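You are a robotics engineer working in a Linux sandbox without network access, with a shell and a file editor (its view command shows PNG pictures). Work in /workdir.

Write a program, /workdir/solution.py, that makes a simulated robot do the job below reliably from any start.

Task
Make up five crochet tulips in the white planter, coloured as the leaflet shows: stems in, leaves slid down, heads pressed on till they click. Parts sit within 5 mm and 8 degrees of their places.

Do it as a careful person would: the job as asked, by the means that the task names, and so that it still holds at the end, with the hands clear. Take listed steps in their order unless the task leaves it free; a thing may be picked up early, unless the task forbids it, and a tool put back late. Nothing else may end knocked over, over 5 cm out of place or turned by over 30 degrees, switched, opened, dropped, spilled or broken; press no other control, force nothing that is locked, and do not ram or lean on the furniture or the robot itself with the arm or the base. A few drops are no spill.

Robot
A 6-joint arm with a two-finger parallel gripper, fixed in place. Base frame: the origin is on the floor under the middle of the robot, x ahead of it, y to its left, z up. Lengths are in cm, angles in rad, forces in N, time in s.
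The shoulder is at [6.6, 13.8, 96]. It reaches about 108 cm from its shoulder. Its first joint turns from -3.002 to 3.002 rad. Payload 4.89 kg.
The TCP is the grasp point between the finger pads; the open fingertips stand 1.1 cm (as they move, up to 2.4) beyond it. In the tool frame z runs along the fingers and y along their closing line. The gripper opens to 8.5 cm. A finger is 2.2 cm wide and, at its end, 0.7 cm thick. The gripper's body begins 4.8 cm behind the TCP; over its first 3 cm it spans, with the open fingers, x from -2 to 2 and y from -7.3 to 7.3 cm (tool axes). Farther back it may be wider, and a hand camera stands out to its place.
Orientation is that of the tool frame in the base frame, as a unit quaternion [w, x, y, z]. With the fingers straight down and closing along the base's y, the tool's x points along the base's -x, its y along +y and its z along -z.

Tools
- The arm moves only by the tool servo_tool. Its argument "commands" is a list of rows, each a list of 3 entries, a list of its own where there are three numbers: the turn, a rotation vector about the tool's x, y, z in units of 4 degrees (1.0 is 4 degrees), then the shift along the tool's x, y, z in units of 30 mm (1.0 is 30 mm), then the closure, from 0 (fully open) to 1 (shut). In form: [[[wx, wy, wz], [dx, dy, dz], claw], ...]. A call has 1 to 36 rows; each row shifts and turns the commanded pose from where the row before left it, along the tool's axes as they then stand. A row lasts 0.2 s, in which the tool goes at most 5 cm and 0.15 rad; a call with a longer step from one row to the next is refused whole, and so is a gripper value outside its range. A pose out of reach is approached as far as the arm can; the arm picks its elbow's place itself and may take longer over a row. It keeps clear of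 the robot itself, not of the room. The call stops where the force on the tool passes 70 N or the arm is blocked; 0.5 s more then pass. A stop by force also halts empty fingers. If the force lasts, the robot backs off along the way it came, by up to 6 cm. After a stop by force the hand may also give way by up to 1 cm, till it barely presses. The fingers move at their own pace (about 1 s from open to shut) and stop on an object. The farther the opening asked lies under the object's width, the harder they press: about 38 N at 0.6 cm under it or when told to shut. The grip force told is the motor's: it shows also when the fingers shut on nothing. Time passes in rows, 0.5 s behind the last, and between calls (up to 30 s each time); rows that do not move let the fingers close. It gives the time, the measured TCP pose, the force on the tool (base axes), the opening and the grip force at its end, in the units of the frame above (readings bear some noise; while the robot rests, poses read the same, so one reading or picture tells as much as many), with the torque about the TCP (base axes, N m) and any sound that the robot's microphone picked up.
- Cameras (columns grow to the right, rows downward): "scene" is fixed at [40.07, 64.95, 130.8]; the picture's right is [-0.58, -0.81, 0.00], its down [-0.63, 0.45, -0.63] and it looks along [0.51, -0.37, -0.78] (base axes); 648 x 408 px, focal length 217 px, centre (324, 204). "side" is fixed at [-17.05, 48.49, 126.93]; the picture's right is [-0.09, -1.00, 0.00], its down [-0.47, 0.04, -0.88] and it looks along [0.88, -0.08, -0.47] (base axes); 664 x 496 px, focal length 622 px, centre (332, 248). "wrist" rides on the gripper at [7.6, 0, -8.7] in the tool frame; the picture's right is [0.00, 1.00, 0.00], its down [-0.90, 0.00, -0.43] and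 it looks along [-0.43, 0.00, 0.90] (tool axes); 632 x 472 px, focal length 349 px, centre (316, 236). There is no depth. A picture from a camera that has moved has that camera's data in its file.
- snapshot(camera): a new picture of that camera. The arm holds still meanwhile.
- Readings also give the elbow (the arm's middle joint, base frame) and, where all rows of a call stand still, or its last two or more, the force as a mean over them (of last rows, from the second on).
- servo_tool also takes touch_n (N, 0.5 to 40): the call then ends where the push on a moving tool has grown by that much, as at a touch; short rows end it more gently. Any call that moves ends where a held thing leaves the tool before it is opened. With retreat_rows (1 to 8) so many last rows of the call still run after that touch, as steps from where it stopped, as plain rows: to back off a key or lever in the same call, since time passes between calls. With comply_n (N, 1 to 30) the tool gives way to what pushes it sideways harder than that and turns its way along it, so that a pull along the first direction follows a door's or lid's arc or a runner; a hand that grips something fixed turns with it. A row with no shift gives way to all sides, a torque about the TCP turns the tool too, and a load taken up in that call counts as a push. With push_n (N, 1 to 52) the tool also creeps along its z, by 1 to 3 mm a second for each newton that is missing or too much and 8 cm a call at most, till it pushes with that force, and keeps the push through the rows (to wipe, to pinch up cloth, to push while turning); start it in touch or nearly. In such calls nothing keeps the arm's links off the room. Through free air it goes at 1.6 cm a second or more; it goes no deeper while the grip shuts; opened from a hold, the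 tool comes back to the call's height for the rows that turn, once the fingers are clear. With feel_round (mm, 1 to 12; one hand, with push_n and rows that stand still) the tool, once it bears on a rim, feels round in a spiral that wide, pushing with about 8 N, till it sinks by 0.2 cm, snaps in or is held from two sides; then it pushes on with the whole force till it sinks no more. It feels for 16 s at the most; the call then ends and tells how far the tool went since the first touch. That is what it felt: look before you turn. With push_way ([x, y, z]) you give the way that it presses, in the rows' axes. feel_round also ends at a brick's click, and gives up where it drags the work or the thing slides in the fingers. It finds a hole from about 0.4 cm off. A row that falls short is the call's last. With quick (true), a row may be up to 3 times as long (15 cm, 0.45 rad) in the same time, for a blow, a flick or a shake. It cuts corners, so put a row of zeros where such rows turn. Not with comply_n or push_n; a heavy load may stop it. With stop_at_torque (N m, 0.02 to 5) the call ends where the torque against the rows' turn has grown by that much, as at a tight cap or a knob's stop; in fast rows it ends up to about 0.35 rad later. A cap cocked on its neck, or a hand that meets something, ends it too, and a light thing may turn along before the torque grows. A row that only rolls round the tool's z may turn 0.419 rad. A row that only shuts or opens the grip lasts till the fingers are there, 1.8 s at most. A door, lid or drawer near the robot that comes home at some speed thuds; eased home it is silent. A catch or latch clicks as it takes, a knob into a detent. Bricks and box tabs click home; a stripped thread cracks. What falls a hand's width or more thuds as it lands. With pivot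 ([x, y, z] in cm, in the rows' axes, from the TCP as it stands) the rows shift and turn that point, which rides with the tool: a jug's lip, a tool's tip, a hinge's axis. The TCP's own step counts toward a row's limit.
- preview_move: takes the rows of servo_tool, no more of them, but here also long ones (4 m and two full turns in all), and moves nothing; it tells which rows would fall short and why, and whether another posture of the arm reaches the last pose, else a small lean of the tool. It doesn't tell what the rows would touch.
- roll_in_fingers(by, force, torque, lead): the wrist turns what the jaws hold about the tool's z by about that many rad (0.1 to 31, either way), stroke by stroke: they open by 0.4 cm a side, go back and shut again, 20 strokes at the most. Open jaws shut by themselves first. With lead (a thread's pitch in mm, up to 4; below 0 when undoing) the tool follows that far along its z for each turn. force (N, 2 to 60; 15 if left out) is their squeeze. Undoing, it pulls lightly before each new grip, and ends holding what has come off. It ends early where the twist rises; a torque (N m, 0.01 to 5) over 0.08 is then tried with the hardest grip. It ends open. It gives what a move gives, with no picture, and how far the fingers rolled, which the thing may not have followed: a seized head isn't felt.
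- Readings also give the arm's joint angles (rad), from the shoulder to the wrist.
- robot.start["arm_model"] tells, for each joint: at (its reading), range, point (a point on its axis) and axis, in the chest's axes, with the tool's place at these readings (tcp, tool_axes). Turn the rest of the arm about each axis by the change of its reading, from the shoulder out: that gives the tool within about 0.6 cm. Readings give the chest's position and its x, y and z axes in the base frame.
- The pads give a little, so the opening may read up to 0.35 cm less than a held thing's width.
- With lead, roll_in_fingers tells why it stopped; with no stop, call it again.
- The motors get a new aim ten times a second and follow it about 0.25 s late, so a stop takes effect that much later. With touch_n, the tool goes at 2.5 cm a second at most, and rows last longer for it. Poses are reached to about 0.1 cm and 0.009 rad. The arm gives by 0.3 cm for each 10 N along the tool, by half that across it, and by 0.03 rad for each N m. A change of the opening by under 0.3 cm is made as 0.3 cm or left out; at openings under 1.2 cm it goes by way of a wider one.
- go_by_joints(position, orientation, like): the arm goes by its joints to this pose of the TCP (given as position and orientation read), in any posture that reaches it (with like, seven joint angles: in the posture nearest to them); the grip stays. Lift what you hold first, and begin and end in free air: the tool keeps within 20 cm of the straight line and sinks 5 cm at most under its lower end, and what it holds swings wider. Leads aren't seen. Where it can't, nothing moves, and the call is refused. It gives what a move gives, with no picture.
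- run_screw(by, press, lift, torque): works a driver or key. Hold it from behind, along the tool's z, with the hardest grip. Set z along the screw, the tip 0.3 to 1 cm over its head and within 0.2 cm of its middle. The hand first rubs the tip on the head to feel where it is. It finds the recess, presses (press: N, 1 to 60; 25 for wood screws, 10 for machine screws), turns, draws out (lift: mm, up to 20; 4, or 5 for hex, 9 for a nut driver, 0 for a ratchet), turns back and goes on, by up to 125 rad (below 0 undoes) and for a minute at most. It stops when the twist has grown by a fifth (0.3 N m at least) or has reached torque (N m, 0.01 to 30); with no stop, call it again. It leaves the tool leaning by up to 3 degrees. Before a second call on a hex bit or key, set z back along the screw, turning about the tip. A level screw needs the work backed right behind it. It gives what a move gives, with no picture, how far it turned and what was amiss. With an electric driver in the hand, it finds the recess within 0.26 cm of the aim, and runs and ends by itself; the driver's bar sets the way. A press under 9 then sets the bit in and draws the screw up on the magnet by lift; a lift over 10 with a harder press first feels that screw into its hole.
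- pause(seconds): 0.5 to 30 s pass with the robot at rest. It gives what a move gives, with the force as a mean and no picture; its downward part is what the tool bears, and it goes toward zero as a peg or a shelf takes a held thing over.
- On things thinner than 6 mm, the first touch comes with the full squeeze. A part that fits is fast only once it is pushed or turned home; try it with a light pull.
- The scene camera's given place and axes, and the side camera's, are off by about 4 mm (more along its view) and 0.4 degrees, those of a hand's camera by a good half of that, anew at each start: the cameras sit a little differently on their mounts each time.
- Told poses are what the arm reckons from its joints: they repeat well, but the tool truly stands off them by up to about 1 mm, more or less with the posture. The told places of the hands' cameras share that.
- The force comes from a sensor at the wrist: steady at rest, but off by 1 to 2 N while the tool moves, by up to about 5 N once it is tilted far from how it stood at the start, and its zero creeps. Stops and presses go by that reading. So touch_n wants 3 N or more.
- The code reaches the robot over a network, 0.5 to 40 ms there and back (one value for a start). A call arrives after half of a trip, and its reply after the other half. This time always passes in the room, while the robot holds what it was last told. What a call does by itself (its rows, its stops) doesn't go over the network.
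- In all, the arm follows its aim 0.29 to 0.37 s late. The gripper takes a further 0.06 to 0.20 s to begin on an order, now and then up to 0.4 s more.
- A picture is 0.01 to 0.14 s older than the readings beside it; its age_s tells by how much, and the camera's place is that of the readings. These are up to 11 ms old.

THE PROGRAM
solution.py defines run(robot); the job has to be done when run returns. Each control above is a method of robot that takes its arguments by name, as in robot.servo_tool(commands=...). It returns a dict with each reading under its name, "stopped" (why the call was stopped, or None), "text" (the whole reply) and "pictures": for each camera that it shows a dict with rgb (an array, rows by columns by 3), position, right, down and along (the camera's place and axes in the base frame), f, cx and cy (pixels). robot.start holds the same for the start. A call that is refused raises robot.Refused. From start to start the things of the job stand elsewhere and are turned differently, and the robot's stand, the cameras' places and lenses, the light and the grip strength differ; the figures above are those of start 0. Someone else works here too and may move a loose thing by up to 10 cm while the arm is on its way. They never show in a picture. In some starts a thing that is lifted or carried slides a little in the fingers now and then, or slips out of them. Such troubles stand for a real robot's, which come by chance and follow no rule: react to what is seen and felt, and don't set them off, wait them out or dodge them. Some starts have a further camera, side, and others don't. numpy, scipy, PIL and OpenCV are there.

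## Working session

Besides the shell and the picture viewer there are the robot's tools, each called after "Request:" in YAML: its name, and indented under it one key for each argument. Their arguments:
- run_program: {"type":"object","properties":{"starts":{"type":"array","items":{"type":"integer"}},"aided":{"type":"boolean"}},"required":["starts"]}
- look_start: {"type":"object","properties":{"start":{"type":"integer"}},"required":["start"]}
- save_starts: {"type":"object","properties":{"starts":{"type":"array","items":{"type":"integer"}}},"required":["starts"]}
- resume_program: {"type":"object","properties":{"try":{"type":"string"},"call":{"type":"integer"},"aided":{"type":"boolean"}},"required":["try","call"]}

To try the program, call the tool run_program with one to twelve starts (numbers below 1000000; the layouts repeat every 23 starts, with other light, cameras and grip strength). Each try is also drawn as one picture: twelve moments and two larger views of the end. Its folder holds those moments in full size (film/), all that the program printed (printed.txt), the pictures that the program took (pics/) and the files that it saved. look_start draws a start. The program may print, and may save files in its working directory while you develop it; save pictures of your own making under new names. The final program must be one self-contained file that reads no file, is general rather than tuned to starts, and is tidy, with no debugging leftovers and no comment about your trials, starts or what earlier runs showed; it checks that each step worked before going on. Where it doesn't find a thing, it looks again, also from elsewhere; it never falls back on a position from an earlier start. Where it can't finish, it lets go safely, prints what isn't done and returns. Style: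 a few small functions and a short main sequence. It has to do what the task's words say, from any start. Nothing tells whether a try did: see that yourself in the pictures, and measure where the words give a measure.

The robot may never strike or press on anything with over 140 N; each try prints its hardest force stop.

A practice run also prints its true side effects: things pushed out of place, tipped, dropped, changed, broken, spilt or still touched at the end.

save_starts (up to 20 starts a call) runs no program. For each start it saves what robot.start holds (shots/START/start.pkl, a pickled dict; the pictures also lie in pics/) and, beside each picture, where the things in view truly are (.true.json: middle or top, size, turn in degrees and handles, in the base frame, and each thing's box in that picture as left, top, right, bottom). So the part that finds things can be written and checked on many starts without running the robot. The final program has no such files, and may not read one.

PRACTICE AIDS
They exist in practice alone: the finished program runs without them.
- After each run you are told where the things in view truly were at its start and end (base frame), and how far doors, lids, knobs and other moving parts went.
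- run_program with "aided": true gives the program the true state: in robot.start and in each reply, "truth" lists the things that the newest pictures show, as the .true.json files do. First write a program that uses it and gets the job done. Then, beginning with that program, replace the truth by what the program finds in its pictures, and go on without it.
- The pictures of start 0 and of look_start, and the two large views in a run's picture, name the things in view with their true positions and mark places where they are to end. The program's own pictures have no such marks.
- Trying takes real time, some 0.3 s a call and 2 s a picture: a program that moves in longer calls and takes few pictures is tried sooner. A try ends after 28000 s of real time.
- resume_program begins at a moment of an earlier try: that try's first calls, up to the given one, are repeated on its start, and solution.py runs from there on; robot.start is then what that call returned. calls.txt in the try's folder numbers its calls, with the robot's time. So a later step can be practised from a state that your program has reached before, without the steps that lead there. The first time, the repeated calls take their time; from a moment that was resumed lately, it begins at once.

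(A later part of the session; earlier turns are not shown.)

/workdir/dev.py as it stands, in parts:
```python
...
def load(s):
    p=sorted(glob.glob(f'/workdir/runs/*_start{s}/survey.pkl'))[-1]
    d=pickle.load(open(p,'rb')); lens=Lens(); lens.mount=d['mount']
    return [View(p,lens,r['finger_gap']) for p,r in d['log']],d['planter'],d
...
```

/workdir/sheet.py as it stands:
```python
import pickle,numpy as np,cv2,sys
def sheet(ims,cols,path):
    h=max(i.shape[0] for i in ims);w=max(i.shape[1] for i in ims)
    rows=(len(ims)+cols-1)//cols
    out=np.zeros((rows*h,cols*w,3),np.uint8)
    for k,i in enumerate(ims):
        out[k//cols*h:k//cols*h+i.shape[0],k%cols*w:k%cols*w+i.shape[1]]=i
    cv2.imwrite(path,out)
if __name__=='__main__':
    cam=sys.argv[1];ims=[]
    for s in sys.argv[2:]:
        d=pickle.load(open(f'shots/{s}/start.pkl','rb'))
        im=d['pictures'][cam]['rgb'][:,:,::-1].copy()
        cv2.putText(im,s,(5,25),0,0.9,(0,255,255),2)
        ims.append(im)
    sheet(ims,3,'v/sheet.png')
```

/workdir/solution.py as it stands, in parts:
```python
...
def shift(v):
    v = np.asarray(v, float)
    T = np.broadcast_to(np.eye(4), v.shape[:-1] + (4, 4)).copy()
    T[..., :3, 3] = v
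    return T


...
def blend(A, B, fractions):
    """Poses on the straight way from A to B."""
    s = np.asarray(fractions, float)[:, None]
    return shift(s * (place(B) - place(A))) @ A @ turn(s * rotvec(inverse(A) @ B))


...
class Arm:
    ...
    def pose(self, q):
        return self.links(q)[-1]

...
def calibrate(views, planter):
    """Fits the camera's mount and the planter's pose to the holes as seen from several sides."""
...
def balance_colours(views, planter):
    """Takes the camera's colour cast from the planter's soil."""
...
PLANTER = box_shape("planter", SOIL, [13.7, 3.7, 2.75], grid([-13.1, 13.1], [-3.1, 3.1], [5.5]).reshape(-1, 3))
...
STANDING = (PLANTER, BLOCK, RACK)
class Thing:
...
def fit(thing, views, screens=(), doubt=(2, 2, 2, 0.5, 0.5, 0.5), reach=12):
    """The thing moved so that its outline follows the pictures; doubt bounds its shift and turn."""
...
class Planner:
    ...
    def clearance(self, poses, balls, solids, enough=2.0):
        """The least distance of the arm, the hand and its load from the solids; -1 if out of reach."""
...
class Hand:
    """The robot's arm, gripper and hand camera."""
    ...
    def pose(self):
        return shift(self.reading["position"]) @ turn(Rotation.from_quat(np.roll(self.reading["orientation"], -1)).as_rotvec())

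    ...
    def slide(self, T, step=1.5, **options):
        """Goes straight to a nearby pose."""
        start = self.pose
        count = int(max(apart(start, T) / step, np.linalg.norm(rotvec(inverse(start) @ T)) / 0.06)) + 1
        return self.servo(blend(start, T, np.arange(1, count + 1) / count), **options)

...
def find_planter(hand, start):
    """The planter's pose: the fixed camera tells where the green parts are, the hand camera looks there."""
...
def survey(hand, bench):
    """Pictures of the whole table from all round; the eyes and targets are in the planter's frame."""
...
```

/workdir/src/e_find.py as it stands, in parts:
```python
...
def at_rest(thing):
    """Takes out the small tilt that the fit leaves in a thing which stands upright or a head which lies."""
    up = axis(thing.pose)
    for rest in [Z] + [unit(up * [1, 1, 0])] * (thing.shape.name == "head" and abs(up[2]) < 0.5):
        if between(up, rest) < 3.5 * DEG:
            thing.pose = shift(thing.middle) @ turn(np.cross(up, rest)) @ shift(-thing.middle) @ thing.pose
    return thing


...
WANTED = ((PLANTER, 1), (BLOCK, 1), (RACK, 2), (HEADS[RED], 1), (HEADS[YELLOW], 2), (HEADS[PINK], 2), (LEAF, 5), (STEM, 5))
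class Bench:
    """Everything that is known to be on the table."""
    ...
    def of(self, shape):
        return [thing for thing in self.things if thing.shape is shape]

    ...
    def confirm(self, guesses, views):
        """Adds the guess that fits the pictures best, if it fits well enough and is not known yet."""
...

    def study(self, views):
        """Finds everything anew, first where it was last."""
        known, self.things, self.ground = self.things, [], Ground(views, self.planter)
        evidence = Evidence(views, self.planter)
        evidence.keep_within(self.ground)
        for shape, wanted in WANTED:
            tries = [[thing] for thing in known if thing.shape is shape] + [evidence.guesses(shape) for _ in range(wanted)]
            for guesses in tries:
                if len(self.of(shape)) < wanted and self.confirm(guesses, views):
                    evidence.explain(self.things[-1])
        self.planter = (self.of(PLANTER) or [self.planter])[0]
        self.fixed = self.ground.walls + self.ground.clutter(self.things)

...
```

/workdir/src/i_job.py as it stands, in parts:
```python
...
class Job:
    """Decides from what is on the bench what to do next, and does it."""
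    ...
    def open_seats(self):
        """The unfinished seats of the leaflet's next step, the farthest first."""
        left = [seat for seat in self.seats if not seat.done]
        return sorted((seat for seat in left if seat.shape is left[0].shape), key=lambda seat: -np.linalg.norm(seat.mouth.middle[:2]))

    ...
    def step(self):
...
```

```bash
cd /workdir && cat src/f_plan.py src/g_hand.py
```

```text
# ---------------------------------------------------------------- grips and ways

STANDOFF = 9.0


class Grips:
    """Ways to hold a part: the tool's pose on it, the opening to come with, the width held, a cost."""

    def __init__(self, rows):
        self.rows = list(rows)
        self.pose, self.gap, self.width, self.cost = (np.array([row[k] for row in self.rows]) for k in range(4))

    def __getitem__(self, chosen):
        return Grips(self.rows[k] for k in np.atleast_1d(np.arange(len(self.rows))[chosen]))


@functools.cache
def hand_balls(gap):
    return balls_of(hand_solids(gap))


def from_above(height, lean, short):
    """A grip across a round part; the hand leans off its axis and stops short of it."""
    return shift(height * Z) @ turn((np.pi + lean * DEG) * Y) @ shift(-short * Z)


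def stem_grips():
    return [(from_above(height, lean, 0.7), 1.8, 0.79, 0.004 * abs(lean) + 0.1 * (height - 11.3))
            for lean in (0, -15, 15, -30, 30, -45, 45, -60, 60, -75, 75, -90, 90) for height in (11.3, 12.4)]


def leaf_grips():
    return [(BLADE @ frame(along * Z, [0, np.sin(lean * DEG), -np.cos(lean * DEG)], side * X) @ shift(-0.9 * Z), 1.5, 0.15, 0.004 * abs(lean))
            for lean in (0, -20, 20, -40, 40, -55, 55, -70, 70, -85, 85) for side in (-1, 1) for along in (4.5, 5.5)]


def head_grips():
    across = [(from_above(2.55, lean, short), 4.4, 3.56, 0.004 * abs(abs(lean) - 65) + 0.2 * (lean >= 0) + 0.1 * (short - 1.0))
              for lean in range(-120, 121, 15) for short in (1.0, 1.5)]
    return across + [(frame(2.45 * Z, X, side * Z) @ shift(-1.3 * Z), 5.8, 4.9, 0.5) for side in (-1, 1)]


@functools.cache
def grips_for(name):
    """The grips with which the open hand itself keeps clear of the part."""
    shape, rows = {"stem": (STEM, stem_grips), "leaf": (LEAF, leaf_grips), "head": (HEADS[RED], head_grips)}[name]

    def clear(pose, gap):
        centres, radii = hand_balls(gap)
        points = carry(pose @ shift(-np.outer(np.linspace(0, STANDOFF, 10), Z)), centres)
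        return min((distance(points, body) - radii).min() for body in shape.solids) > 0.15

    return Grips(row for row in rows() if clear(*row[:2]))


def spins_of(shape):
    return turn(np.outer(np.arange(0, 360, 180 if shape is LEAF else 12) * DEG, Z))


class Planner:
    """Rates grips and finds ways among the things on the bench."""

    def __init__(self, arm):
        self.arm, self.level = arm, -np.inf

    def clearance(self, poses, balls, solids, enough=2.0):
        """The least distance of the arm, the hand and its load from the solids; -1 if out of reach."""
        q = self.arm.joints(poses)
        reached, result = self.arm.slack(q) > 0, np.full(len(poses), -1.0)
        if not reached.any():
            return result
        links, thickness = self.arm.balls(q[reached])
        centres = np.concatenate([carry(poses[reached], balls[0]), links], 1)
        radii = np.tile(np.append(balls[1], thickness + 1.0), len(centres))
        points = centres.reshape(-1, 3)
        least, columns = np.minimum(points[:, 2] - self.level - radii, enough), points.T.copy()
        for body in solids:
            T, half, radius = body
            span = np.abs(T[:3, :3]) @ half + radius + enough
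            near = np.flatnonzero(np.abs(columns[0] - T[0, 3]) < span[0] + radii)
            for k in (1, 2):
                near = near[np.abs(columns[k, near] - T[k, 3]) < span[k] + radii[near]]
            if len(near):
                least[near] = np.minimum(least[near], distance(points[near], body) - radii[near])
        result[reached] = least.reshape(len(centres), -1).min(1)
        return result

    def rate(self, grips, thing, solids, rise):
        """For each grip on a thing, the cost of its best spin and that pose of the tool.

        The hand has to be free to come along its fingers, and to go straight up by rise.
        """
        poses = thing.pose @ spins_of(thing.shape) @ grips.pose[:, None]
        flat, gaps = poses.reshape(-1, 4, 4), np.repeat(grips.gap, poses.shape[1])
        room, slack = np.full(len(flat), 1.2), np.full(len(flat), 0.3)
        steps = [(0, 0), (0, rise), (STANDOFF, 0), (2, 0), (4, 0), (6.5, 0)] + [(0, up) for up in np.arange(1.5, rise - 0.5, 2)]
        for back, up in steps:
            for gap in np.unique(gaps):
                alive = np.flatnonzero((room > 0.08) & (gaps == gap))
                moved = shift(up * Z) @ flat[alive] @ shift(-back * Z)
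                room[alive] = np.minimum(room[alive], self.clearance(moved, hand_balls(gap), solids, 1.2))
                slack[alive] = np.minimum(slack[alive], self.arm.slack(self.arm.joints(moved)))
        with np.errstate(divide="ignore"):
            cost = 0.2 / room + 0.02 / slack + 0.3 * (1 + axis(flat)[:, 2]) + 0.3 * axis(flat, 1)[:, 2] ** 2
        cost = np.where((room > 0.08) & (slack > 0.02), cost, np.inf).reshape(poses.shape[:2])
        return cost.min(1), poses[np.arange(len(poses)), cost.argmin(1)]

    def sweep(self, A, B, fractions):
        """Poses from A to B: the grasp point goes straight while the joints turn evenly."""
        s = np.asarray(fractions)[:, None]
        start, end = self.arm.joints(A), self.arm.joints(B)
        poses = self.arm.pose(start + s * (end - start))
        poses[:, :3, 3] = place(A) + s * (place(B) - place(A))
        return poses

    def extent(self, A, B):
        """About how far the parts of the hand move on such a sweep."""
        poses = self.sweep(A, B, np.linspace(0, 1, 7))
        return apart(A, B) + 15 * np.linalg.norm(rotvec(inverse(poses[:-1]) @ poses[1:]), axis=1).sum()

    def way(self, A, B, balls, solids, margin):
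        """The corners of a clear way from A to B, or None. Near its ends it may be as tight as they are."""
        ends = np.array([A, B])
        tight = self.clearance(ends, balls, solids, margin)

        def clear(start, end):
            poses = self.sweep(start, end, np.linspace(0, 1, int(self.extent(start, end) / 1.2) + 3))[1:]
            away = np.linalg.norm(carry(poses, 10 * np.eye(3))[:, None] - carry(ends, 10 * np.eye(3)), axis=-1).max(-1)
            needed = np.minimum(margin, (tight - 0.25 + 0.08 * away).min(1))
            room = self.clearance(poses, balls, solids, margin)
            return np.all((room >= needed) & (room > -1))

        def exits(T):
            home = unit((self.arm.shoulder - place(T)) * [1, 1, 0])
            poses = [shift(up * Z + pull * home) @ T for up in (4, 8, 13, 19, 26) for pull in (0, 5, 11)]
            return [T] + [pose for pose in poses if self.arm.slack(self.arm.joints(pose)) > 0.03 and clear(T, pose)]

        if tight[1] == -1 or np.isnan(self.arm.joints(A)).any():
            return None
        if clear(A, B):
            return [B]
        pairs = sorted(itertools.product(exits(A), exits(B)), key=lambda pair: apart(A, pair[0]) + apart(pair[1], B))
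        for first, second in pairs[1:120]:
            if clear(first, second):
                return [first] * (first is not A) + [second] * (second is not B) + [B]
        return None


# ---------------------------------------------------------------- moving and looking

class Hand:
    """The robot's arm, gripper and hand camera."""

    def __init__(self, robot):
        self.robot, self.reading = robot, robot.start
        self.planner, self.lens = Planner(Arm(robot.start)), Lens()
        self.gap, self.load, self.grip, self.heard = FULL_GAP, None, None, ""

    @property
    def pose(self):
        return shift(self.reading["position"]) @ turn(Rotation.from_quat(np.roll(self.reading["orientation"], -1)).as_rotvec())

    @property
    def balls(self):
        """The hand and its load as balls; a load is a Thing in the tool's frame."""
        parts = [hand_balls(round(max(self.gap, self.reading["finger_gap"]), 1))] + ([balls_of(self.load.solids)] if self.load else [])
        return [np.concatenate(column) for column in zip(*parts)]

    def servo(self, poses, **options):
        """Goes through these poses, one a row. Tells whether it got there without being stopped."""
        steps = inverse(np.concatenate([[self.pose], poses[:-1]])) @ poses
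        rows = [[(w / (4 * DEG)).tolist(), (d / 3).tolist(), float(1 - self.gap / FULL_GAP)] for w, d in zip(rotvec(steps), place(steps))]
        for k in range(0, len(rows), 36):
            self.reading = self.robot.servo_tool(commands=rows[k:k + 36], **options)
            self.heard += str(self.reading.get("heard") or "")
            if self.reading["stopped"]: note("stopped", self.reading["stopped"][:110], self.reading["wrist_force"])  # dev
            if self.load and self.reading["finger_gap"] < 0.4 * self.grip.width[0]:
                self.load = None
                raise Trouble("the part has slipped out of the fingers")
            if self.reading["stopped"]:
                return False
        return True

    def slide(self, T, step=1.5, **options):
        """Goes straight to a nearby pose."""
        start = self.pose
        count = int(max(apart(start, T) / step, np.linalg.norm(rotvec(inverse(start) @ T)) / 0.06)) + 1
        return self.servo(blend(start, T, np.arange(1, count + 1) / count), **options)

    def slide_load(self, P, step=1.5, **options):
        """Takes the load straight to a nearby pose."""
        start = self.pose @ self.load.pose
        count = int(max(apart(start, P) / step, np.linalg.norm(rotvec(inverse(start) @ P)) / 0.05)) + 1
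        return self.servo(blend(start, P, np.arange(1, count + 1) / count) @ inverse(self.load.pose), **options)

    def set_gap(self, gap):
        self.gap = gap
        self.servo(np.array([self.pose]))

    def travel(self, T, solids):
        """Goes to a pose by a way that keeps clear of the solids."""
        ways = (self.planner.way(self.pose, T, self.balls, solids, margin) for margin in (3.0, 1.5, 0.6))
        corners_ahead = next(filter(None, ways), None)
        if not corners_ahead:
            raise Trouble("there is no clear way")
        for corner in corners_ahead:
            start = self.pose
            count = int(max(apart(start, corner) / 2.6, (self.planner.extent(start, corner) - apart(start, corner)) / 1.2)) + 2
            eased = (1 - np.cos(np.pi * np.arange(1, count + 1) / count)) / 2
            if not self.servo(self.planner.sweep(start, corner, eased)) or apart(self.pose, corner) > 1.0:
                note("short", apart(self.pose, corner), self.planner.arm.joints(corner), self.reading["text"][:400])  # dev
                raise Trouble("the arm was held up on its way")

    def look(self):
        picture = self.robot.snapshot(camera="wrist")["pictures"]["wrist"]
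        keep(picture, self)  # dev
        return View(picture, self.lens, self.reading["finger_gap"])

    def look_at(self, target, eye, solids, roll=None):
        """A picture of a point from about that eye, with the wrist's roll near the one asked."""
        arm = self.planner.arm
        now = arm.joints(self.pose)
        for pull in range(0, 33, 4):
            nearer = eye - pull * unit(eye * [1, 1, 0]) + 0.2 * pull * Z * bool(self.load)
            poses = frame(nearer, target - nearer, heading(np.arange(24) * 15 * DEG)) @ inverse(CAMERA)
            q = arm.joints(poses)
            cost = np.abs(q - now).sum(-1) if roll is None else np.abs(q[:, 5] - roll)
            cost[(arm.slack(q) < 0.08) | (self.planner.clearance(poses, self.balls, solids, 3.0) < 3.0)] = np.inf
            if np.isfinite(cost.min()):
                self.travel(poses[cost.argmin()], solids)
                return self.look()
        return None


def find_planter(hand, start):
    """The planter's pose: the fixed camera tells where the green parts are, the hand camera looks there."""
    spots = []
    for name in ("scene", "side"):
        if name in start["pictures"]:
            view = View(start["pictures"][name], Lens())
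            green = view.on_level(np.argwhere(view.labels == GREEN)[:, ::-1] * 1.0, hand.planner.arm.shoulder[2] - 17)
            green = green[np.abs(np.hypot(green[:, 0], green[:, 1]) - 75) < 40]
            spots += [green.mean(0)] if len(green) > 20 else []
    spots += [80 * heading(angle) + (hand.planner.arm.shoulder[2] - 17) * Z for angle in (0, -0.5, -1.0, 0.5, 1.0)]
    for spot in spots:
        out = unit(spot * [1, 1, 0])
        for ahead, aside in ((4, 0), (4, 11), (12, 0), (4, -11), (-6, 0)):
            target = spot + ahead * out + aside * np.cross(Z, out)
            view = hand.look_at(target, target + 38 * Z - 22 * out, [])
            pose = view and planter_from_rings(view)
            if pose is not None:
                return pose
    raise Trouble("the planter is not to be found")


SURVEY = (((0, -14, 30), (0, 0, 5), 0), ((-10, -2, 32), (0, 0, 5), -1.5), ((-20, -28, 36), (-16, -8, 0), 0),
          ((-42, -24, 36), (-32, -6, 0), 0), ((-40, -2, 38), (-30, -6, 0), 1.0), ((-18, 0, 38), (-16, -4, 0), 2.6),
          ((4, 2, 36), (2, 0, 0), 2.6), ((24, -2, 38), (18, -8, 0), 1.6), ((26, -24, 36), (20, -8, 0), 0.6),
          ((8, -28, 36), (10, -6, 0), -0.2))


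def survey(hand, bench, aside=0.0):
    """Pictures of the whole table from all round; the eyes and targets are in the planter's frame."""
    if not hand.load:
        hand.gap = FULL_GAP
    views = []
    for k, (eye, target, roll) in enumerate(SURVEY):
        target, eye = carry(bench.planter.pose, np.array([target + aside * heading(2.4 * k), eye + aside / 2 * heading(2.4 * k)]))
        views.append(hand.look_at(target, eye, bench.solids(), roll - 0.1 * aside))
    return [view for view in views if view]
```

```bash
cd /workdir && cat src/h_skills.py src/i_job.py src/z_dev.py src/survey_only.py
```

```text
# ---------------------------------------------------------------- taking and placing

TIP_HEIGHT = STEM_LENGTH - STEM_DEPTH
LIFT = {"stem": 3.6, "leaf": 2.5, "head": 2.5}


class Seat:
    """The place of one part in the planter, and the mouth (a hole or a stem's tip) that leads to it."""

    def __init__(self, bench, shape, hole):
        self.bench, self.shape, self.hole, self.clicked = bench, shape, hole, False
        self.depth, self.caught = {"stem": (STEM_DEPTH, 0.7), "leaf": (TIP_HEIGHT, 1.7), "head": (SOCKET_DEPTH, 0.5)}[shape.name]

    @property
    def mouth(self):
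        hole = self.bench.planter.pose @ shift(HOLES[self.hole])
        return Thing(RING, hole) if self.shape is STEM else Thing(TIP, hole @ shift(-STEM_DEPTH * Z))

    @property
    def goal(self):
        """The part as it is to end; leaves point across the planter."""
        pose = self.bench.planter.pose @ turn(np.pi / 2 * Z)
        pose[:3, 3] = self.mouth.middle - self.depth * Z
        return Thing(self.shape, pose)

    @property
    def part(self):
        """The part that is on this seat or on its way down to it."""
        for thing in self.bench.of(self.shape):
            off = place(thing.pose) - place(self.goal.pose)
            if np.hypot(off[0], off[1]) < 0.8 and -0.8 < off[2] < self.depth + 0.3 and axis(thing.pose)[2] > 0.8:
                return thing
        return None

    @property
    def done(self):
        part, goal = self.part, self.goal
        if not part or apart(part.pose, goal.pose) > 0.45 or between(axis(part.pose), Z) > 7 * DEG:
            return False
        if self.shape is LEAF:
            return abs(axis(part.pose, 0) @ axis(goal.pose, 1)) < np.sin(5.5 * DEG)
        return self.shape is STEM or self.clicked

    def rate(self, planner, grips, solids):
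        """For each grip, the cost of seating the part with it, and the tool's pose when it lets go."""
        drops = (0, 2.5, 5, 7.2) if self.shape is LEAF else (0,)
        rated = [planner.rate(grips, Thing(self.shape, shift(drop * Z) @ self.goal.pose), solids, self.depth - drop + 1.5) for drop in drops]
        costs = np.array([cost + 0.12 * drop for drop, (cost, _) in zip(drops, rated)])
        return costs.min(0), np.array([poses for _, poses in rated])[costs.argmin(0), np.arange(costs.shape[1])]


def grasp(hand, bench, part, grip, T):
    """Closes the fingers on a part, after a last look at it."""
    hand.gap = grip.gap[0]
    hand.travel(T @ shift(-STANDOFF * Z), bench.solids())
    view, screens = hand.look(), bench.screens()
    bench.glance(view)
    seen = at_rest(fit(part, [view], screens, (0.2, 0.2, 0.05, 0.02, 0.02, 0.05)))
    note(" look", part.shape.name, part.middle, seen.middle - part.middle, np.round(support(seen, [view], screens), 2))  # dev
    if support(seen, [view], screens)[0] > 0.4:
        T, part.pose = seen.pose @ inverse(part.pose) @ T, seen.pose
    elif share_missing(part, view, screens) > 0.2:
        raise Trouble(f"the {part.shape.name} has been moved")
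    hand.slide(T @ shift(-0.6 * STANDOFF * Z))
    if not hand.slide(T, 0.5, touch_n=6) and apart(hand.pose, T) > 0.4:
        raise Trouble(f"something is in the way of the {part.shape.name}")
    held = Thing(part.shape, inverse(T) @ part.pose)
    hand.set_gap(0.0)
    note(" grasp", hand.reading["finger_gap"], hand.reading["grasp_force"], place(inverse(T) @ hand.pose), hand.reading["wrist_force"])  # dev
    if not max(0.06, grip.width[0] - 0.4) < hand.reading["finger_gap"] < grip.width[0] + 0.35:
        hand.set_gap(grip.gap[0])
        raise Trouble(f"the fingers missed the {part.shape.name}")
    bench.things.remove(part)
    hand.load, hand.grip = held, grip


def refit_load(hand, views):
    """Finds how the part really sits in the fingers."""
    views = [view.from_tool() for view in views]
    sway = 0.03 if hand.load.shape.name == "head" else 0.08
    best = fit(hand.load, views, (), (0.25, 0.1, 0.25, 0.03, sway, 0.03))
    share = support(best, views, slack=2.5)[0]
    note(" load", best.middle - hand.load.middle, rotvec(best.pose @ inverse(hand.load.pose)) / DEG, np.round(support(best, views, slack=2.5), 2))  # dev
    for angle in (0, 10, -10, 22, -22, 38, -38):
        if share > 0.65:
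            break
        other = fit(Thing(best.shape, turn(angle * DEG * Y) @ hand.load.pose), views, (), (1, 0.15, 1, 0.05, 0.3, 0.05), 40)
        if support(other, views, slack=2.5)[0] > share + 0.1:
            best, share = other, support(other, views, slack=2.5)[0]
            note("  slid", best.middle - hand.load.middle, rotvec(best.pose @ inverse(hand.load.pose)) / DEG, round(share, 2))  # dev
    if share > 0.25:
        hand.load = best


def vantage_points(hand, bench, mouth, P):
    """Two poses of the tool, with the load near P, from which the camera sees the mouth."""
    offsets = np.array([r * heading(a) + h * Z for h in (1.5, 3, 5, 7.5) for r in (0, 2.5, 4.5) for a in np.arange(8 if r else 1) * np.pi / 4])
    poses = shift(offsets) @ P @ inverse(hand.load.pose)
    marks = mouth.middle + 0.6 * np.array([X, -X, Y, -Y, Z] + [-2 * Z, -4 * Z] * (mouth.shape is TIP))
    local = carry(inverse(poses), marks)
    bearing = carry(inverse(CAMERA), local)
    seen = np.all(np.abs(bearing[..., :2]) < bearing[..., 2:] * [0.75, 0.55], -1)
    for body in hand_solids(hand.reading["finger_gap"])[:10] + hand.load.solids:
        seen &= ~blocks_sight(place(CAMERA), local, body)
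    eyes = place(poses @ CAMERA)
    for body in (body for head in HEADS.values() for thing in bench.of(head) for body in thing.solids):
        seen &= ~np.array([blocks_sight(eye, marks, body) for eye in eyes])
    worth = seen.mean(1) - 0.04 * np.linalg.norm(offsets, axis=1)
    worth[hand.planner.clearance(poses, hand.balls, bench.solids()) < 0.6] = -np.inf
    rays = unit(mouth.middle - eyes)
    pairs = worth[:, None] + worth + 2.0 * np.minimum(between(rays[:, None], rays), 0.35)
    if not np.isfinite(pairs.max()):
        raise Trouble("there is no room over the planter")
    return sorted(poses[list(np.unravel_index(pairs.argmax(), pairs.shape))], key=lambda T: -T[2, 3])


def aim(hand, bench, seat, P):
    """Looks at the load and at the mouth together; gives the pose of the load with its foot at the mouth."""
    mouth, views = seat.mouth, []
    for T in vantage_points(hand, bench, mouth, shift(mouth.middle - place(P)) @ P):
        hand.travel(T, bench.solids())
        views.append(hand.look())
    refit_load(hand, views)
    screens = [(view.tool @ T, 0.8 * half, 0.8 * radius) for view in views[:0] for T, half, radius in hand.load.solids]
    seen = fit(mouth, views, screens, (0.25, 0.25, 0.06, 0.003, 0.003, 0.003))
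    note(" mouth", seen.middle - mouth.middle, np.round(support(seen, views), 2), np.sqrt(np.diag(seen.spread)[:3]))  # dev
    if support(seen, views)[0] < 0.2 or np.linalg.norm(seen.middle - mouth.middle) > 0.7:
        raise Trouble("the planter or its stem is not where it was")
    return shift(seen.middle - place(P)) @ P


def feel_in(hand, seat, P, offsets):
    """Lowers the load gently at each offset from P until it goes into the mouth."""
    for offset in offsets:
        hand.slide_load(shift(offset + 0.7 * Z) @ P)
        hand.slide_load(shift(offset - (seat.caught + 0.2) * Z) @ P, 0.11, touch_n=3.5)
        foot = hand.pose @ hand.load.pose
        note(" peck", offset[:2], place(foot) - place(P), hand.reading["wrist_force"], hand.heard)  # dev
        if place(P)[2] - place(foot)[2] > seat.caught:
            return True
        hand.slide_load(shift((place(P)[2] + 0.7 - place(foot)[2]) * Z) @ foot)
    return False


def search_pattern(hand, attempt):
    """Offsets in growing rings, first along the line of sight, in which the pictures tell least."""
    sight = axis(hand.pose @ CAMERA)
    start = np.arctan2(sight[1], sight[0]) + 0.5 * attempt
    rings = [(0.0, 1), (0.24, 6), (0.48, 12)][:2 + (attempt > 0)]
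    return [r * heading(start + 2 * np.pi * (k // 2 / n + k % 2 / 2)) for r, n in rings for k in range(n)]


def push_home(hand, seat, P):
    """Takes a load that is in its mouth down to P; a head is pressed harder and harder till it clicks."""
    if seat.shape.name != "head":
        hand.slide_load(shift(0.8 * Z) @ P, 0.5, touch_n=7)
        hand.slide_load(shift(-0.25 * Z) @ P, 0.15, touch_n=5)
        note(" home", place(hand.pose @ hand.load.pose) - place(P), hand.reading["wrist_force"], hand.heard)  # dev
        return
    for force in (6, 12, 20, 30, 40):
        if not hand.heard:
            hand.slide_load(shift(-(0.3 + 0.035 * force) * Z) @ P, 0.12, touch_n=force)
            note(" press", force, place(hand.pose @ hand.load.pose) - place(P), hand.reading["wrist_force"], hand.heard)  # dev
    seat.clicked = "snap" in hand.heard or "click" in hand.heard


def let_go(hand, bench, expected):
    """Opens, backs away, and looks whether the part has stayed as expected."""
    hand.load = None
    hand.set_gap(hand.grip.gap[0])
    bench.things.append(expected)
    hand.slide(hand.pose @ shift(-3 * Z), 0.6)
    hand.slide(hand.pose @ shift((3 - STANDOFF) * Z))
    view, screens = hand.look(), bench.screens()
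    seen = fit(expected, [view], screens, (0.15, 0.15, 0.1, 0.02, 0.02, 0.3))
    note(" left", seen.middle - expected.middle, rotvec(seen.pose @ inverse(expected.pose)) / DEG, np.round(support(seen, [view], screens), 2))  # dev
    if support(seen, [view], screens)[0] < 0.3:
        raise Trouble(f"the {expected.shape.name} has not stayed where it was put")
    expected.pose = at_rest(seen).pose


def insert(hand, bench, seat, T):
    """Puts the load on its seat; T is the tool's pose at the end."""
    P = T @ hand.load.pose
    above = place(P)[2] - seat.mouth.middle[2]
    hand.heard = ""
    for attempt in range(3):
        start = aim(hand, bench, seat, P)
        line = shift(np.outer(np.linspace(above, 0, 6), Z)) @ start @ inverse(hand.load.pose)
        if hand.planner.clearance(line, hand_balls(round(hand.reading["finger_gap"], 1)), bench.solids()).min() < -0.1:
            raise Trouble("the part has shifted in the fingers")
        hand.travel(shift(1.2 * Z) @ line[-1], bench.solids())
        if feel_in(hand, seat, start, search_pattern(hand, attempt)):
            foot = hand.pose @ hand.load.pose
            push_home(hand, seat, shift((place(start)[2] + above - place(foot)[2]) * Z) @ foot)
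            return let_go(hand, bench, seat.goal)
    raise Trouble(f"the {seat.shape.name} does not go in")


def set_down(hand, bench, T):
    """Puts the load down on the table; T is the tool's pose at the end."""
    P = T @ hand.load.pose
    hand.travel(shift(2.0 * Z) @ T, bench.solids())
    view = hand.look()
    bench.glance(view)
    refit_load(hand, [view])
    hand.slide_load(shift(0.8 * Z) @ P)
    hand.slide_load(shift(-0.3 * Z) @ P, 0.1, touch_n=3.5)
    note(" down", place(hand.pose @ hand.load.pose) - place(P))  # dev
    let_go(hand, bench, Thing(hand.load.shape, P))


# ---------------------------------------------------------------- the job

ORDER = ((STEM, range(5)), (LEAF, range(5)), (HEADS[RED], [2]), (HEADS[YELLOW], [1, 3]), (HEADS[PINK], [0, 4]))
REST = {"leaf": np.eye(4), "head": shift(1.8 * Z) @ turn(np.pi / 2 * Y) @ shift(-2.4 * Z),
        "stem": shift(0.4 * Z) @ turn(np.pi / 2 * Y) @ shift(-STEM_LENGTH / 2 * Z)}


class Job:
    """Decides from what is on the bench what to do next, and does it."""

    def __init__(self, hand, bench):
        self.hand, self.bench, self.planner = hand, bench, hand.planner
        self.seats = [Seat(bench, shape, hole) for shape, holes in ORDER for hole in holes]
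        self.spare_moves = 6

    def open_seats(self):
        """The unfinished seats of the leaflet's next step, the farthest first."""
        left = [seat for seat in self.seats if not seat.done]
        return sorted((seat for seat in left if seat.shape is left[0].shape), key=lambda seat: -np.linalg.norm(seat.mouth.middle[:2]))

    def loose(self, *shapes):
        seated = [seat.part for seat in self.seats]
        return [thing for thing in self.bench.things if thing.shape in shapes and thing not in seated]

    def solids_later(self, part):
        """What will stand about a loose part when its turn comes."""
        gone = self.loose(STEM) + (self.loose(LEAF) if part.shape is not LEAF else [])
        row = [seat.goal for seat in self.seats if seat.shape.name != "head" or part.shape is not LEAF]
        return self.bench.solids(gone + [part]) + [body for thing in row for body in thing.solids]

    def free_spots(self, shape, solids):
        """Poses in which a part could rest on bare table, the roomiest first."""
        ground = self.bench.ground
        cells = ground.cells[::3, ::3].reshape(-1, 3)
        cells = cells[(ground.inside(cells) > 3.5) & ndimage.binary_dilation(ground.bare, iterations=5)[::3, ::3].ravel()]
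        room = np.min([distance(cells + height * Z, body) for body in solids for height in (1.5, 7)], 0)
        reach = np.linalg.norm(cells - self.planner.arm.shoulder, axis=1)
        worth = np.minimum(room, 8) + 0.5 * np.minimum(ground.inside(cells), 9) - 0.3 * np.maximum(reach - 85, 0)
        worth -= 0.04 * np.linalg.norm(cells - self.bench.planter.middle, axis=1)
        worth[room < (8 if shape is STEM else 3.6)] = -np.inf
        for _ in range(6):
            if np.isfinite(worth.max()):
                spot = cells[worth.argmax()]
                worth[np.linalg.norm(cells - spot, axis=1) < 5] = -np.inf
                yield [Thing(shape, level_pose([*spot, yaw]) @ REST[shape.name]) for yaw in np.arange(0, np.pi if shape is LEAF else 6.2, np.pi / 5)]

    def stopover(self, part, grips, costs, onward, later):
        """The best way to put a part down so that it can be taken with one of the onward grips."""
        best, usable, now = (np.inf, None, None), np.flatnonzero(np.isfinite(costs)), self.bench.solids([part])
        for rests in self.free_spots(part.shape, now + later) if len(usable) else ():
            for rest in rests:
                down, poses = self.planner.rate(grips[usable], rest, now, 2.0)
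                down += costs[usable]
                if down.min() < best[0]:
                    again = (self.planner.rate(onward, rest, later, LIFT[part.shape.name])[0] + onward.cost).min() if onward else 0
                    if down.min() + again < best[0]:
                        best = (down.min() + again, usable[down.argmin()], poses[down.argmin()])
            if best[0] < 3.2:
                break
        return best

    def onward_grips(self, seats, solids):
        """The grips that suit all these seats, with what they cost there."""
        grips = grips_for(seats[0].shape.name)
        costs = np.max([seat.rate(self.planner, grips, solids)[0] for seat in seats], 0) + grips.cost
        return Grips((*row[:3], cost) for row, cost in zip(grips.rows, costs) if np.isfinite(cost))

    def take(self, part, grip, T):
        grasp(self.hand, self.bench, part, grip, T)
        self.hand.slide(shift(LIFT[part.shape.name] * Z) @ self.hand.pose, 0.8)

    def shift_part(self, part, onward, later):
        """Moves a part to where it can be gripped better. Tells whether there is such a move."""
        grips = grips_for(part.shape.name)
        costs, poses = self.planner.rate(grips, part, self.bench.solids([part]), LIFT[part.shape.name])
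        cost, k, T = self.stopover(part, grips, costs, onward, later)
        if not np.isfinite(cost):
            return False
        note("SHIFT", part.shape.name, part.middle, "to", place(T), round(cost, 2), k)  # dev
        self.take(part, grips[k], poses[k])
        set_down(self.hand, self.bench, T)
        return True

    def make_room(self):
        """Brings forward a part that the stems would shut in. Tells whether there was one."""
        for part in self.loose(LEAF, *HEADS.values()):
            grips, later, lift = grips_for(part.shape.name), self.solids_later(part), LIFT[part.shape.name]
            if not getattr(part, "reachable", False) and self.spare_moves:
                part.reachable = True
                then = self.planner.rate(grips, part, later, lift + 4)[0].min()
                if then > 1.6 and then > self.planner.rate(grips, part, self.bench.solids([part]), lift)[0].min() + 0.3:
                    self.spare_moves -= 1
                    if self.shift_part(part, grips, later):
                        return True
        return False

    def mend(self, seat):
        """Grips a part that is on its seat but not home, and takes it there."""
        part, grips = seat.part, grips_for(seat.shape.name)
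        costs, poses = self.planner.rate(grips, part, self.bench.solids([part]), 0.1)
        homes = seat.goal.pose @ spins_of(seat.shape)
        home = homes[np.linalg.norm(rotvec(inverse(homes) @ part.pose), axis=1).argmin()]
        ends = home @ inverse(part.pose) @ poses
        costs[self.planner.clearance(ends, hand_balls(grips.gap[0]), self.bench.solids([part])) < 0.05] += 10
        if not np.isfinite(costs.min()):
            raise Trouble(f"the {seat.shape.name} cannot be reached on its seat")
        k = (costs + grips.cost).argmin()
        note("MEND", seat.shape.name, seat.hole, k, costs[k])  # dev
        grasp(self.hand, self.bench, part, grips[k], poses[k])
        self.hand.heard = ""
        push_home(self.hand, seat, home)
        let_go(self.hand, self.bench, seat.goal)

    def carry_on(self, seats):
        """Seats what the hand already holds, or else puts it down."""
        load, solids = self.hand.load, self.bench.solids()
        grip = Grips([(inverse(load.pose), *self.hand.grip.rows[0][1:])])
        for seat in seats:
            cost, T = seat.rate(self.planner, grip, solids)
            if seat.shape is load.shape and not seat.part and np.isfinite(cost[0]):
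                return insert(self.hand, self.bench, seat, T[0])
        cost, _, T = self.stopover(load, grip, np.zeros(1), None, solids)
        if not np.isfinite(cost):
            raise Trouble("there is no place to put the part down")
        set_down(self.hand, self.bench, T)

    def step(self):
        seats = self.open_seats()
        shape, grips = seats[0].shape, grips_for(seats[0].shape.name)
        if self.hand.load:
            return self.carry_on(seats)
        for seat in seats:
            if seat.part:
                return self.mend(seat)
        if len(seats) == 5 and shape is STEM and self.make_room():
            return None
        parts = self.loose(shape)
        if not parts:
            raise Trouble(f"a {shape.name} is missing")
        picks = [self.planner.rate(grips, part, self.bench.solids([part]), LIFT[shape.name]) for part in parts]
        costs = np.array([cost for cost, _ in picks])
        for seat in seats:
            seating, ends = seat.rate(self.planner, grips, self.bench.solids())
            total = costs + seating + grips.cost
            if np.isfinite(total.min()):
                i, k = np.unravel_index(total.argmin(), total.shape)
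                note("PLACE", shape.name, seat.hole, "grip", k, np.round([costs[i, k], seating[k], grips.cost[k]], 2), "t", self.hand.reading["clock"])  # dev
                self.take(parts[i], grips[k], picks[i][1][k])
                return insert(self.hand, self.bench, seat, ends[k])
        onward = self.onward_grips(seats[:1], self.bench.solids())
        for i in np.argsort(costs.min(1)):
            if onward.rows and self.shift_part(parts[i], onward, self.bench.solids([parts[i]])):
                return None
        raise Trouble(f"no grip gets a {shape.name} to its place")
import pickle as _pk, time as _tm
_LOG=[]
np.set_printoptions(precision=2,suppress=True,linewidth=200)
def note(*a): print(*a,flush=True)
def keep(picture,hand):
    _LOG.append(({k:v for k,v in picture.items()},{k:v for k,v in hand.reading.items() if k not in('pictures','text')}))
def run(robot):
    hand=Hand(robot); pl=find_planter(hand,robot.start); n=len(_LOG); bench=Bench(Thing(PLANTER,pl)); hand.planner.level=bench.level
    views=survey(hand,bench); pl=calibrate(views,pl); print(n,len(views),place(pl),place(hand.lens.mount),rotvec(hand.lens.mount)*1000)
    _pk.dump(dict(log=_LOG[n:],planter=pl,mount=hand.lens.mount,start={k:v for k,v in robot.start.items() if k!='pictures'}),open('survey.pkl','wb'))
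```

```bash
cd /workdir && cat dev.py t3.py sim.py
```

```text
import sys,pickle,json,glob,time
from sheet import sheet
for f in sorted(x[:-3] for x in __import__('os').listdir('/workdir/src') if x[1]=='_'):
    exec(open(f'/workdir/src/{f}.py').read())
PAL=np.array([[0,0,0],[90,130,190],[0,200,0],[255,120,200],[230,0,0],[255,230,0],[200,160,90],[100,50,20],[240,240,240],[90,90,90]],np.uint8)
def load(s):
    p=sorted(glob.glob(f'/workdir/runs/*_start{s}/survey.pkl'))[-1]
    d=pickle.load(open(p,'rb')); lens=Lens(); lens.mount=d['mount']
    return [View(p,lens,r['finger_gap']) for p,r in d['log']],d['planter'],d
def truth(s):
    return json.load(open(f'/workdir/shots/{s}/pics/000_scene.true.json'))['things']
np.set_printoptions(precision=2,suppress=True,linewidth=200)
def draw(view,things,scale=1,screens=()):
    im=cv2.resize(view.rgb[:,:,::-1],None,fx=scale,fy=scale,interpolation=cv2.INTER_CUBIC)
    for t in things:
        P,N,C=outline(view,t)
        for p in view.project(P):
            if np.abs(p).max()<2000: cv2.circle(im,tuple(np.rint(((p+.5)*scale-.5)*8).astype(int).tolist()),6,(255,0,255) if t.shape.name!='head' else (255,255,0),-1,cv2.LINE_AA,3)
    return im
NAMES={PINK:'pink',RED:'red',YELLOW:'yellow'}
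def tname(t):
    return {'stem':'tulip stem','leaf':'leaf pair','planter':'white planter'}.get(t.shape.name) or (NAMES[t.shape.colour]+' tulip head' if t.shape.name=='head' else None)
def tcentre(t):
    return carry(t.pose,np.array([[0,0,{'stem':7.1,'leaf':4.14,'planter':2.75,'head':2.45}[t.shape.name]]]))[0]
def check(bench,T,verbose=False):
    out=[]
    for t in T:
        c=[b for b in bench.things if tname(b)==t['name']]
        if not c: out.append('MISSING '+t['name']); continue
        b=min(c,key=lambda b:np.linalg.norm(tcentre(b)-t['centre'])); e=tcentre(b)-t['centre']; dt=between(axis(b.pose),Z)/DEG-t['tilt']
        if verbose or np.linalg.norm(e)>0.25 or abs(dt)>4 or getattr(b,'share',1)<.65: out.append(f"{t['name']} {e} tilt {t['tilt']}{dt:+.1f} s{getattr(b,'share',1):.2f}")
    return out
def topmap(bench,extra=()):
    g=bench.ground; im=np.repeat((g.bare*120).astype(np.uint8)[...,None],3,2)
    for body,col in [(b,(0,0,200)) for b in bench.fixed]+[(b,tuple(int(c) for c in PAL[t.shape.colour][::-1])) for t in bench.things for b in t.solids]+[(b,(255,0,0)) for b in extra]:
        P=carry(inverse(g.origin),corners(*body)); 
        if body is bench.fixed[0]: P=P[P[:,2]>-1]
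        uv=((P[:,:2]-[-70,-50])/CELL)[:,::-1]
        cv2.polylines(im,[cv2.convexHull(np.rint(uv).astype(np.int32))],True,col)
    return im.transpose(1,0,2)[::-1][30:230].copy()
from dev import *
ims=[]
for s in map(int,sys.argv[1:]):
    V,pl,d=load(s); balance_colours(V,pl); t=time.time()
    b=Bench(Thing(PLANTER,pl)); b.study(V)
    print(s,round(time.time()-t,1),len(b.things),np.array([t.share for t in b.things if t.shape in STANDING]),check(b,truth(s)),flush=True)
    im=topmap(b); cv2.putText(im,str(s),(3,20),0,.7,(0,255,255),2); cv2.imwrite(f'v/map{s}.png',im)
    pickle.dump(([(t.shape.name,t.shape.colour,t.pose) for t in b.things],b.fixed,b.ground.__dict__),open(f'v/bench{s}.pkl','wb'))
from dev import *
import dev
SH={'block':BLOCK,'rack':RACK,'planter':PLANTER,'stem':STEM,'leaf':LEAF}
def getbench(s):
    T,fixed,g=pickle.load(open(f'v/bench{s}.pkl','rb'))
    th=[Thing(SH.get(n) or HEADS[c],P) for n,c,P in T]; b=Bench(th[0]); b.things=th; b.fixed=fixed; b.ground=Ground.__new__(Ground); b.ground.__dict__=g
    return b
class FR:
    def __init__(s,st): s.start=st
    def servo_tool(s,commands,**k):
        T=s.h.pose
        for w,d,c in commands:
            assert np.linalg.norm(w)*4*DEG<0.15 and np.linalg.norm(d)*3<5,(w,d)
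            T=T@shift(np.array(d)*3)@turn(np.array(w)*4*DEG)
        r=dict(s.h.reading); r.update(position=place(T),orientation=np.roll(Rotation.from_matrix(T[:3,:3]).as_quat(),1),stopped=None,finger_gap=max(s.h.gap,s.h.grip.width[0] if s.h.load else 0),clock=r['clock']+.2*len(commands)+.5)
        return r
def fgrasp(hand,bench,part,grip,T):
    hand.gap=grip.gap[0]; hand.travel(T@shift(-STANDOFF*Z),bench.solids()); hand.slide(T); hand.gap=0
    bench.things.remove(part); hand.load=Thing(part.shape,inverse(T)@part.pose); hand.grip=grip
def frelease(hand,bench,T,th):
    hand.slide(T); hand.load=None; hand.gap=hand.grip.gap[0]; hand.slide(T@shift(-STANDOFF*Z)); bench.things.append(th)
def finsert(hand,bench,seat,T):
    P=T@hand.load.pose; S=shift(seat.mouth.middle-place(P))@P
    for V in vantage_points(hand,bench,seat.mouth,S): hand.travel(V,bench.solids())
    hand.travel(shift(1.2*Z)@S@inverse(hand.load.pose),bench.solids()); OUT[-1]+=f"^{place(P)[2]-place(seat.goal.pose)[2]:.0f}"*(seat.shape is LEAF)
    frelease(hand,bench,T,seat.goal); seat.clicked=True
def fdown(hand,bench,T):
    hand.travel(shift(2*Z)@T,bench.solids()); frelease(hand,bench,T,Thing(hand.load.shape,T@hand.load.pose))
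def fnote(*a):
    if a[0]=='PLACE':
        G=grips_for(a[1]).pose[a[4]]; B=inverse(BLADE)@G
        ang=np.degrees(np.arctan2(B[1,2],-B[2,2])) if a[1]=='leaf' else np.degrees(np.arctan2(G[2,0],-G[2,2]))
        OUT.append(f"{a[1][0]}{a[2]}({ang:.0f}|{a[5][0]:.1f},{a[5][1]:.1f})")
    elif a[0]=='SHIFT': OUT.append(f"SHIFT-{a[1]}({a[5]})")
dev.grasp,dev.insert,dev.set_down,dev.note=fgrasp,finsert,fdown,fnote
if __name__=='__main__':
  for s in map(int,sys.argv[1:]):
    OUT=[]; t=time.time(); st=pickle.load(open(f'shots/{s}/start.pkl','rb')); r=FR(st); h=r.h=Hand(r); b=getbench(s); h.planner.level=b.level; j=Job(h,b)
    try:
        for n in range(40):
            if all(x.done for x in j.seats): break
            j.step()
    except Trouble as e: OUT.append('!!! '+str(e))
    print(s,f'[{time.time()-t:.0f}s]',' '.join(OUT),flush=True)
```

```bash
cd /workdir && sed -i 's/\* (thing.shape.name == "head" and abs(up\[2\]) < 0.5)/* bool(thing.shape.name == "head" and abs(up[2]) < 0.5)/' src/e_find.py && export OMP_NUM_THREADS=1 OPENBLAS_NUM_THREADS=1 && (python t3.py 0 1 2 3 4 5 6 7 8 9 10 > /tmp/a.txt 2>&1 & python t3.py 11 12 13 14 15 16 17 18 19 20 22 > /tmp/b.txt 2>&1; wait; cat /tmp/a.txt /tmp/b.txt)
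```

```text
0 7.0 19 [0.97 0.6  0.69 0.66] []
1 7.5 19 [0.97 0.65 0.58 0.55] []
2 7.7 19 [0.95 0.64 0.6  0.59] []
3 7.1 19 [0.96 0.63 0.65 0.62] []
4 5.9 19 [0.97 0.61 0.75 0.69] []
5 6.9 19 [0.97 0.53 0.82 0.7 ] ['leaf pair [0.15 0.06 0.26] tilt 0+0.0 s0.83']
6 7.1 19 [0.96 0.44 0.75 0.66] []
7 5.3 19 [0.97 0.68 0.72 0.71] []
8 5.6 19 [0.98 0.65 0.71 0.57] []
9 7.7 19 [0.98 0.53 0.73 0.67] []
10 6.1 19 [0.96 0.62 0.61 0.56] []
11 6.6 19 [0.95 0.64 0.73 0.63] []
12 6.3 19 [0.97 0.68 0.75 0.68] ['leaf pair [-0.19 -0.16  0.05] tilt 0+0.0 s0.95']
13 7.0 19 [0.95 0.56 0.68 0.56] ['tulip stem [ 0.06 -0.01  0.03] tilt 0+0.0 s0.63', 'tulip stem [ 0.01  0.   -0.07] tilt 0+0.0 s0.64']
14 6.5 19 [0.96 0.52 0.8  0.78] []
15 9.1 19 [0.95 0.64 0.72 0.73] []
16 6.9 19 [0.96 0.7  0.65 0.58] []
17 8.4 19 [0.96 0.6  0.59 0.58] []
18 7.6 19 [0.96 0.55 0.73 0.57] []
19 8.0 19 [0.96 0.55 0.76 0.67] ['tulip stem [ 0.09  0.11 -0.24] tilt 0+0.0 s0.66']
20 5.4 19 [0.94 0.63 0.74 0.68] []
22 6.0 19 [0.95 0.58 0.68 0.64] []
```

View /workdir/start0/pics/000_side.png

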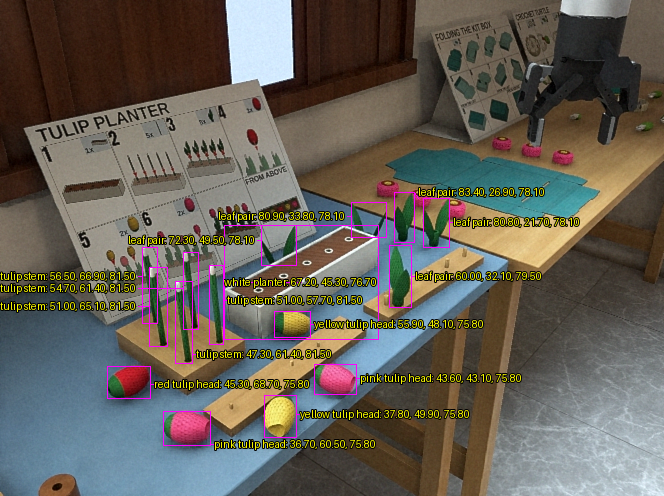

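```bash
cd /workdir && cat > src/j_main.py <<'EOF'


# ---------------------------------------------------------------- the main sequence

def set_up(hand, start):
    """Finds the planter, learns the hand camera from it, and finds all the rest."""
    bench = Bench(Thing(PLANTER, find_planter(hand, start)))
    hand.planner.level = bench.level
    views = survey(hand, bench)
    bench.planter.pose = calibrate(views, bench.planter.pose)
    hand.planner.level = bench.level
    balance_colours(views, bench.planter.pose)
    bench.study(views)
    dump(bench, views)  # dev
    return bench


def take_stock(hand, bench):
    """Looks the table over, and again from other sides while something is missing."""
    views = []
    for aside in (0, 5, -5):
        fresh = survey(hand, bench, aside)
        views += fresh
        for chosen in (fresh, views)[:1 + bool(aside)]:
            bench.study(chosen, hand.load)
            dump(bench, chosen)  # dev
            if not bench.missing(hand.load):
                return


def back_off(hand, bench):
    """Takes the hand out of a tight place: back along its fingers or straight up, whichever is freer."""
    start, solids = hand.pose, bench.solids()
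    if hand.planner.clearance(start[None], hand.balls, solids)[0] < 1.5:
        ends = (start @ shift(-6 * Z), shift(6 * Z) @ start)
        rooms = [hand.planner.clearance(blend(start, end, np.linspace(0.2, 1, 5)), hand.balls, solids).sum() for end in ends]
        hand.slide(ends[np.argmax(rooms)], 0.8, touch_n=10)


def work(job):
    """Does the job; after any trouble, and at the end, it looks the whole table over."""
    sure = not job.bench.missing()
    for _ in range(14):
        try:
            if not sure:
                back_off(job.hand, job.bench)
                take_stock(job.hand, job.bench)
                if not job.open_seats():
                    return
            sure = False
            for _ in range(30):
                if job.open_seats():
                    job.step()
        except Trouble as trouble:
            print("Looking again:", trouble)


def run(robot):
    hand = Hand(robot)
    job = Job(hand, set_up(hand, robot.start))
    work(job)
    for seat in job.seats:
        if not seat.done:
            print(f"Not done: the {seat.shape.name} of tulip {seat.hole + 1}.")
    note("END", hand.reading["clock"])  # dev
EOF
cat > src/z_dev.py <<'EOF'
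import pickle as _pk, time as _tm
_LOG=[]; _DUMPS=[]
np.set_printoptions(precision=2,suppress=True,linewidth=200)
def note(*a): print(*a,flush=True)
def keep(picture,hand):
    _LOG.append(({k:v for k,v in picture.items() if k!='rgb'},{k:v for k,v in hand.reading.items() if k not in('pictures','text')},hand.load and (hand.load.shape.name,hand.load.shape.colour,hand.load.pose)))
    _pk.dump(dict(log=_LOG,mount=hand.lens.mount,cast=hand.lens.cast,dumps=_DUMPS),open('log.pkl','wb'))
def dump(bench,views):
    _DUMPS.append((len(_LOG),len(views),[(t.shape.name,t.shape.colour,t.pose.copy()) for t in bench.things]))
    note("STUDY pic",len(_LOG),len(bench.things),"things; weakest",np.sort([t.share for t in bench.things if t.shape not in STANDING])[:3])
EOF
python - <<'EOF'
import re
p='/workdir/src/e_find.py'; s=open(p).read()
s=s.replace('''    def study(self, views):
        """Finds everything anew, first where it was last."""''','''    def missing(self, load=None):
        """The shapes of which not all are found, on the table or in the hand."""
        return [shape for shape, count in WANTED if len(self.of(shape)) + bool(load and load.shape is shape) < count]

    def study(self, views, load=None):
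        """Finds everything anew, first where it was last."""''')
s=s.replace('''                if len(self.of(shape)) < wanted and self.confirm(guesses, views):''','''                if shape in self.missing(load) and self.confirm(guesses, views):''')
open(p,'w').write(s)
p='/workdir/src/i_job.py'; s=open(p).read()
s=s.replace("if seat.shape is left[0].shape), key","if seat.shape is left[0].shape), key")
open(p,'w').write(s)
p='/workdir/src/h_skills.py'; s=open(p).read()
s=s.replace('''    screens = [(view.tool @ T, 0.8 * half, 0.8 * radius) for view in views[:0] for T, half, radius in hand.load.solids]
    seen = fit(mouth, views, screens, (0.25''','''    seen = fit(mouth, views, (), (0.25''')
open(p,'w').write(s)
EOF
cat > build.sh <<'EOF'
#!/bin/bash
cd /workdir && cat src/?_*.py > solution.py && python -c "import ast;ast.parse(open('solution.py').read())" && wc -l solution.py
EOF
chmod +x build.sh && ./build.sh
```

```text
1503 solution.py
```

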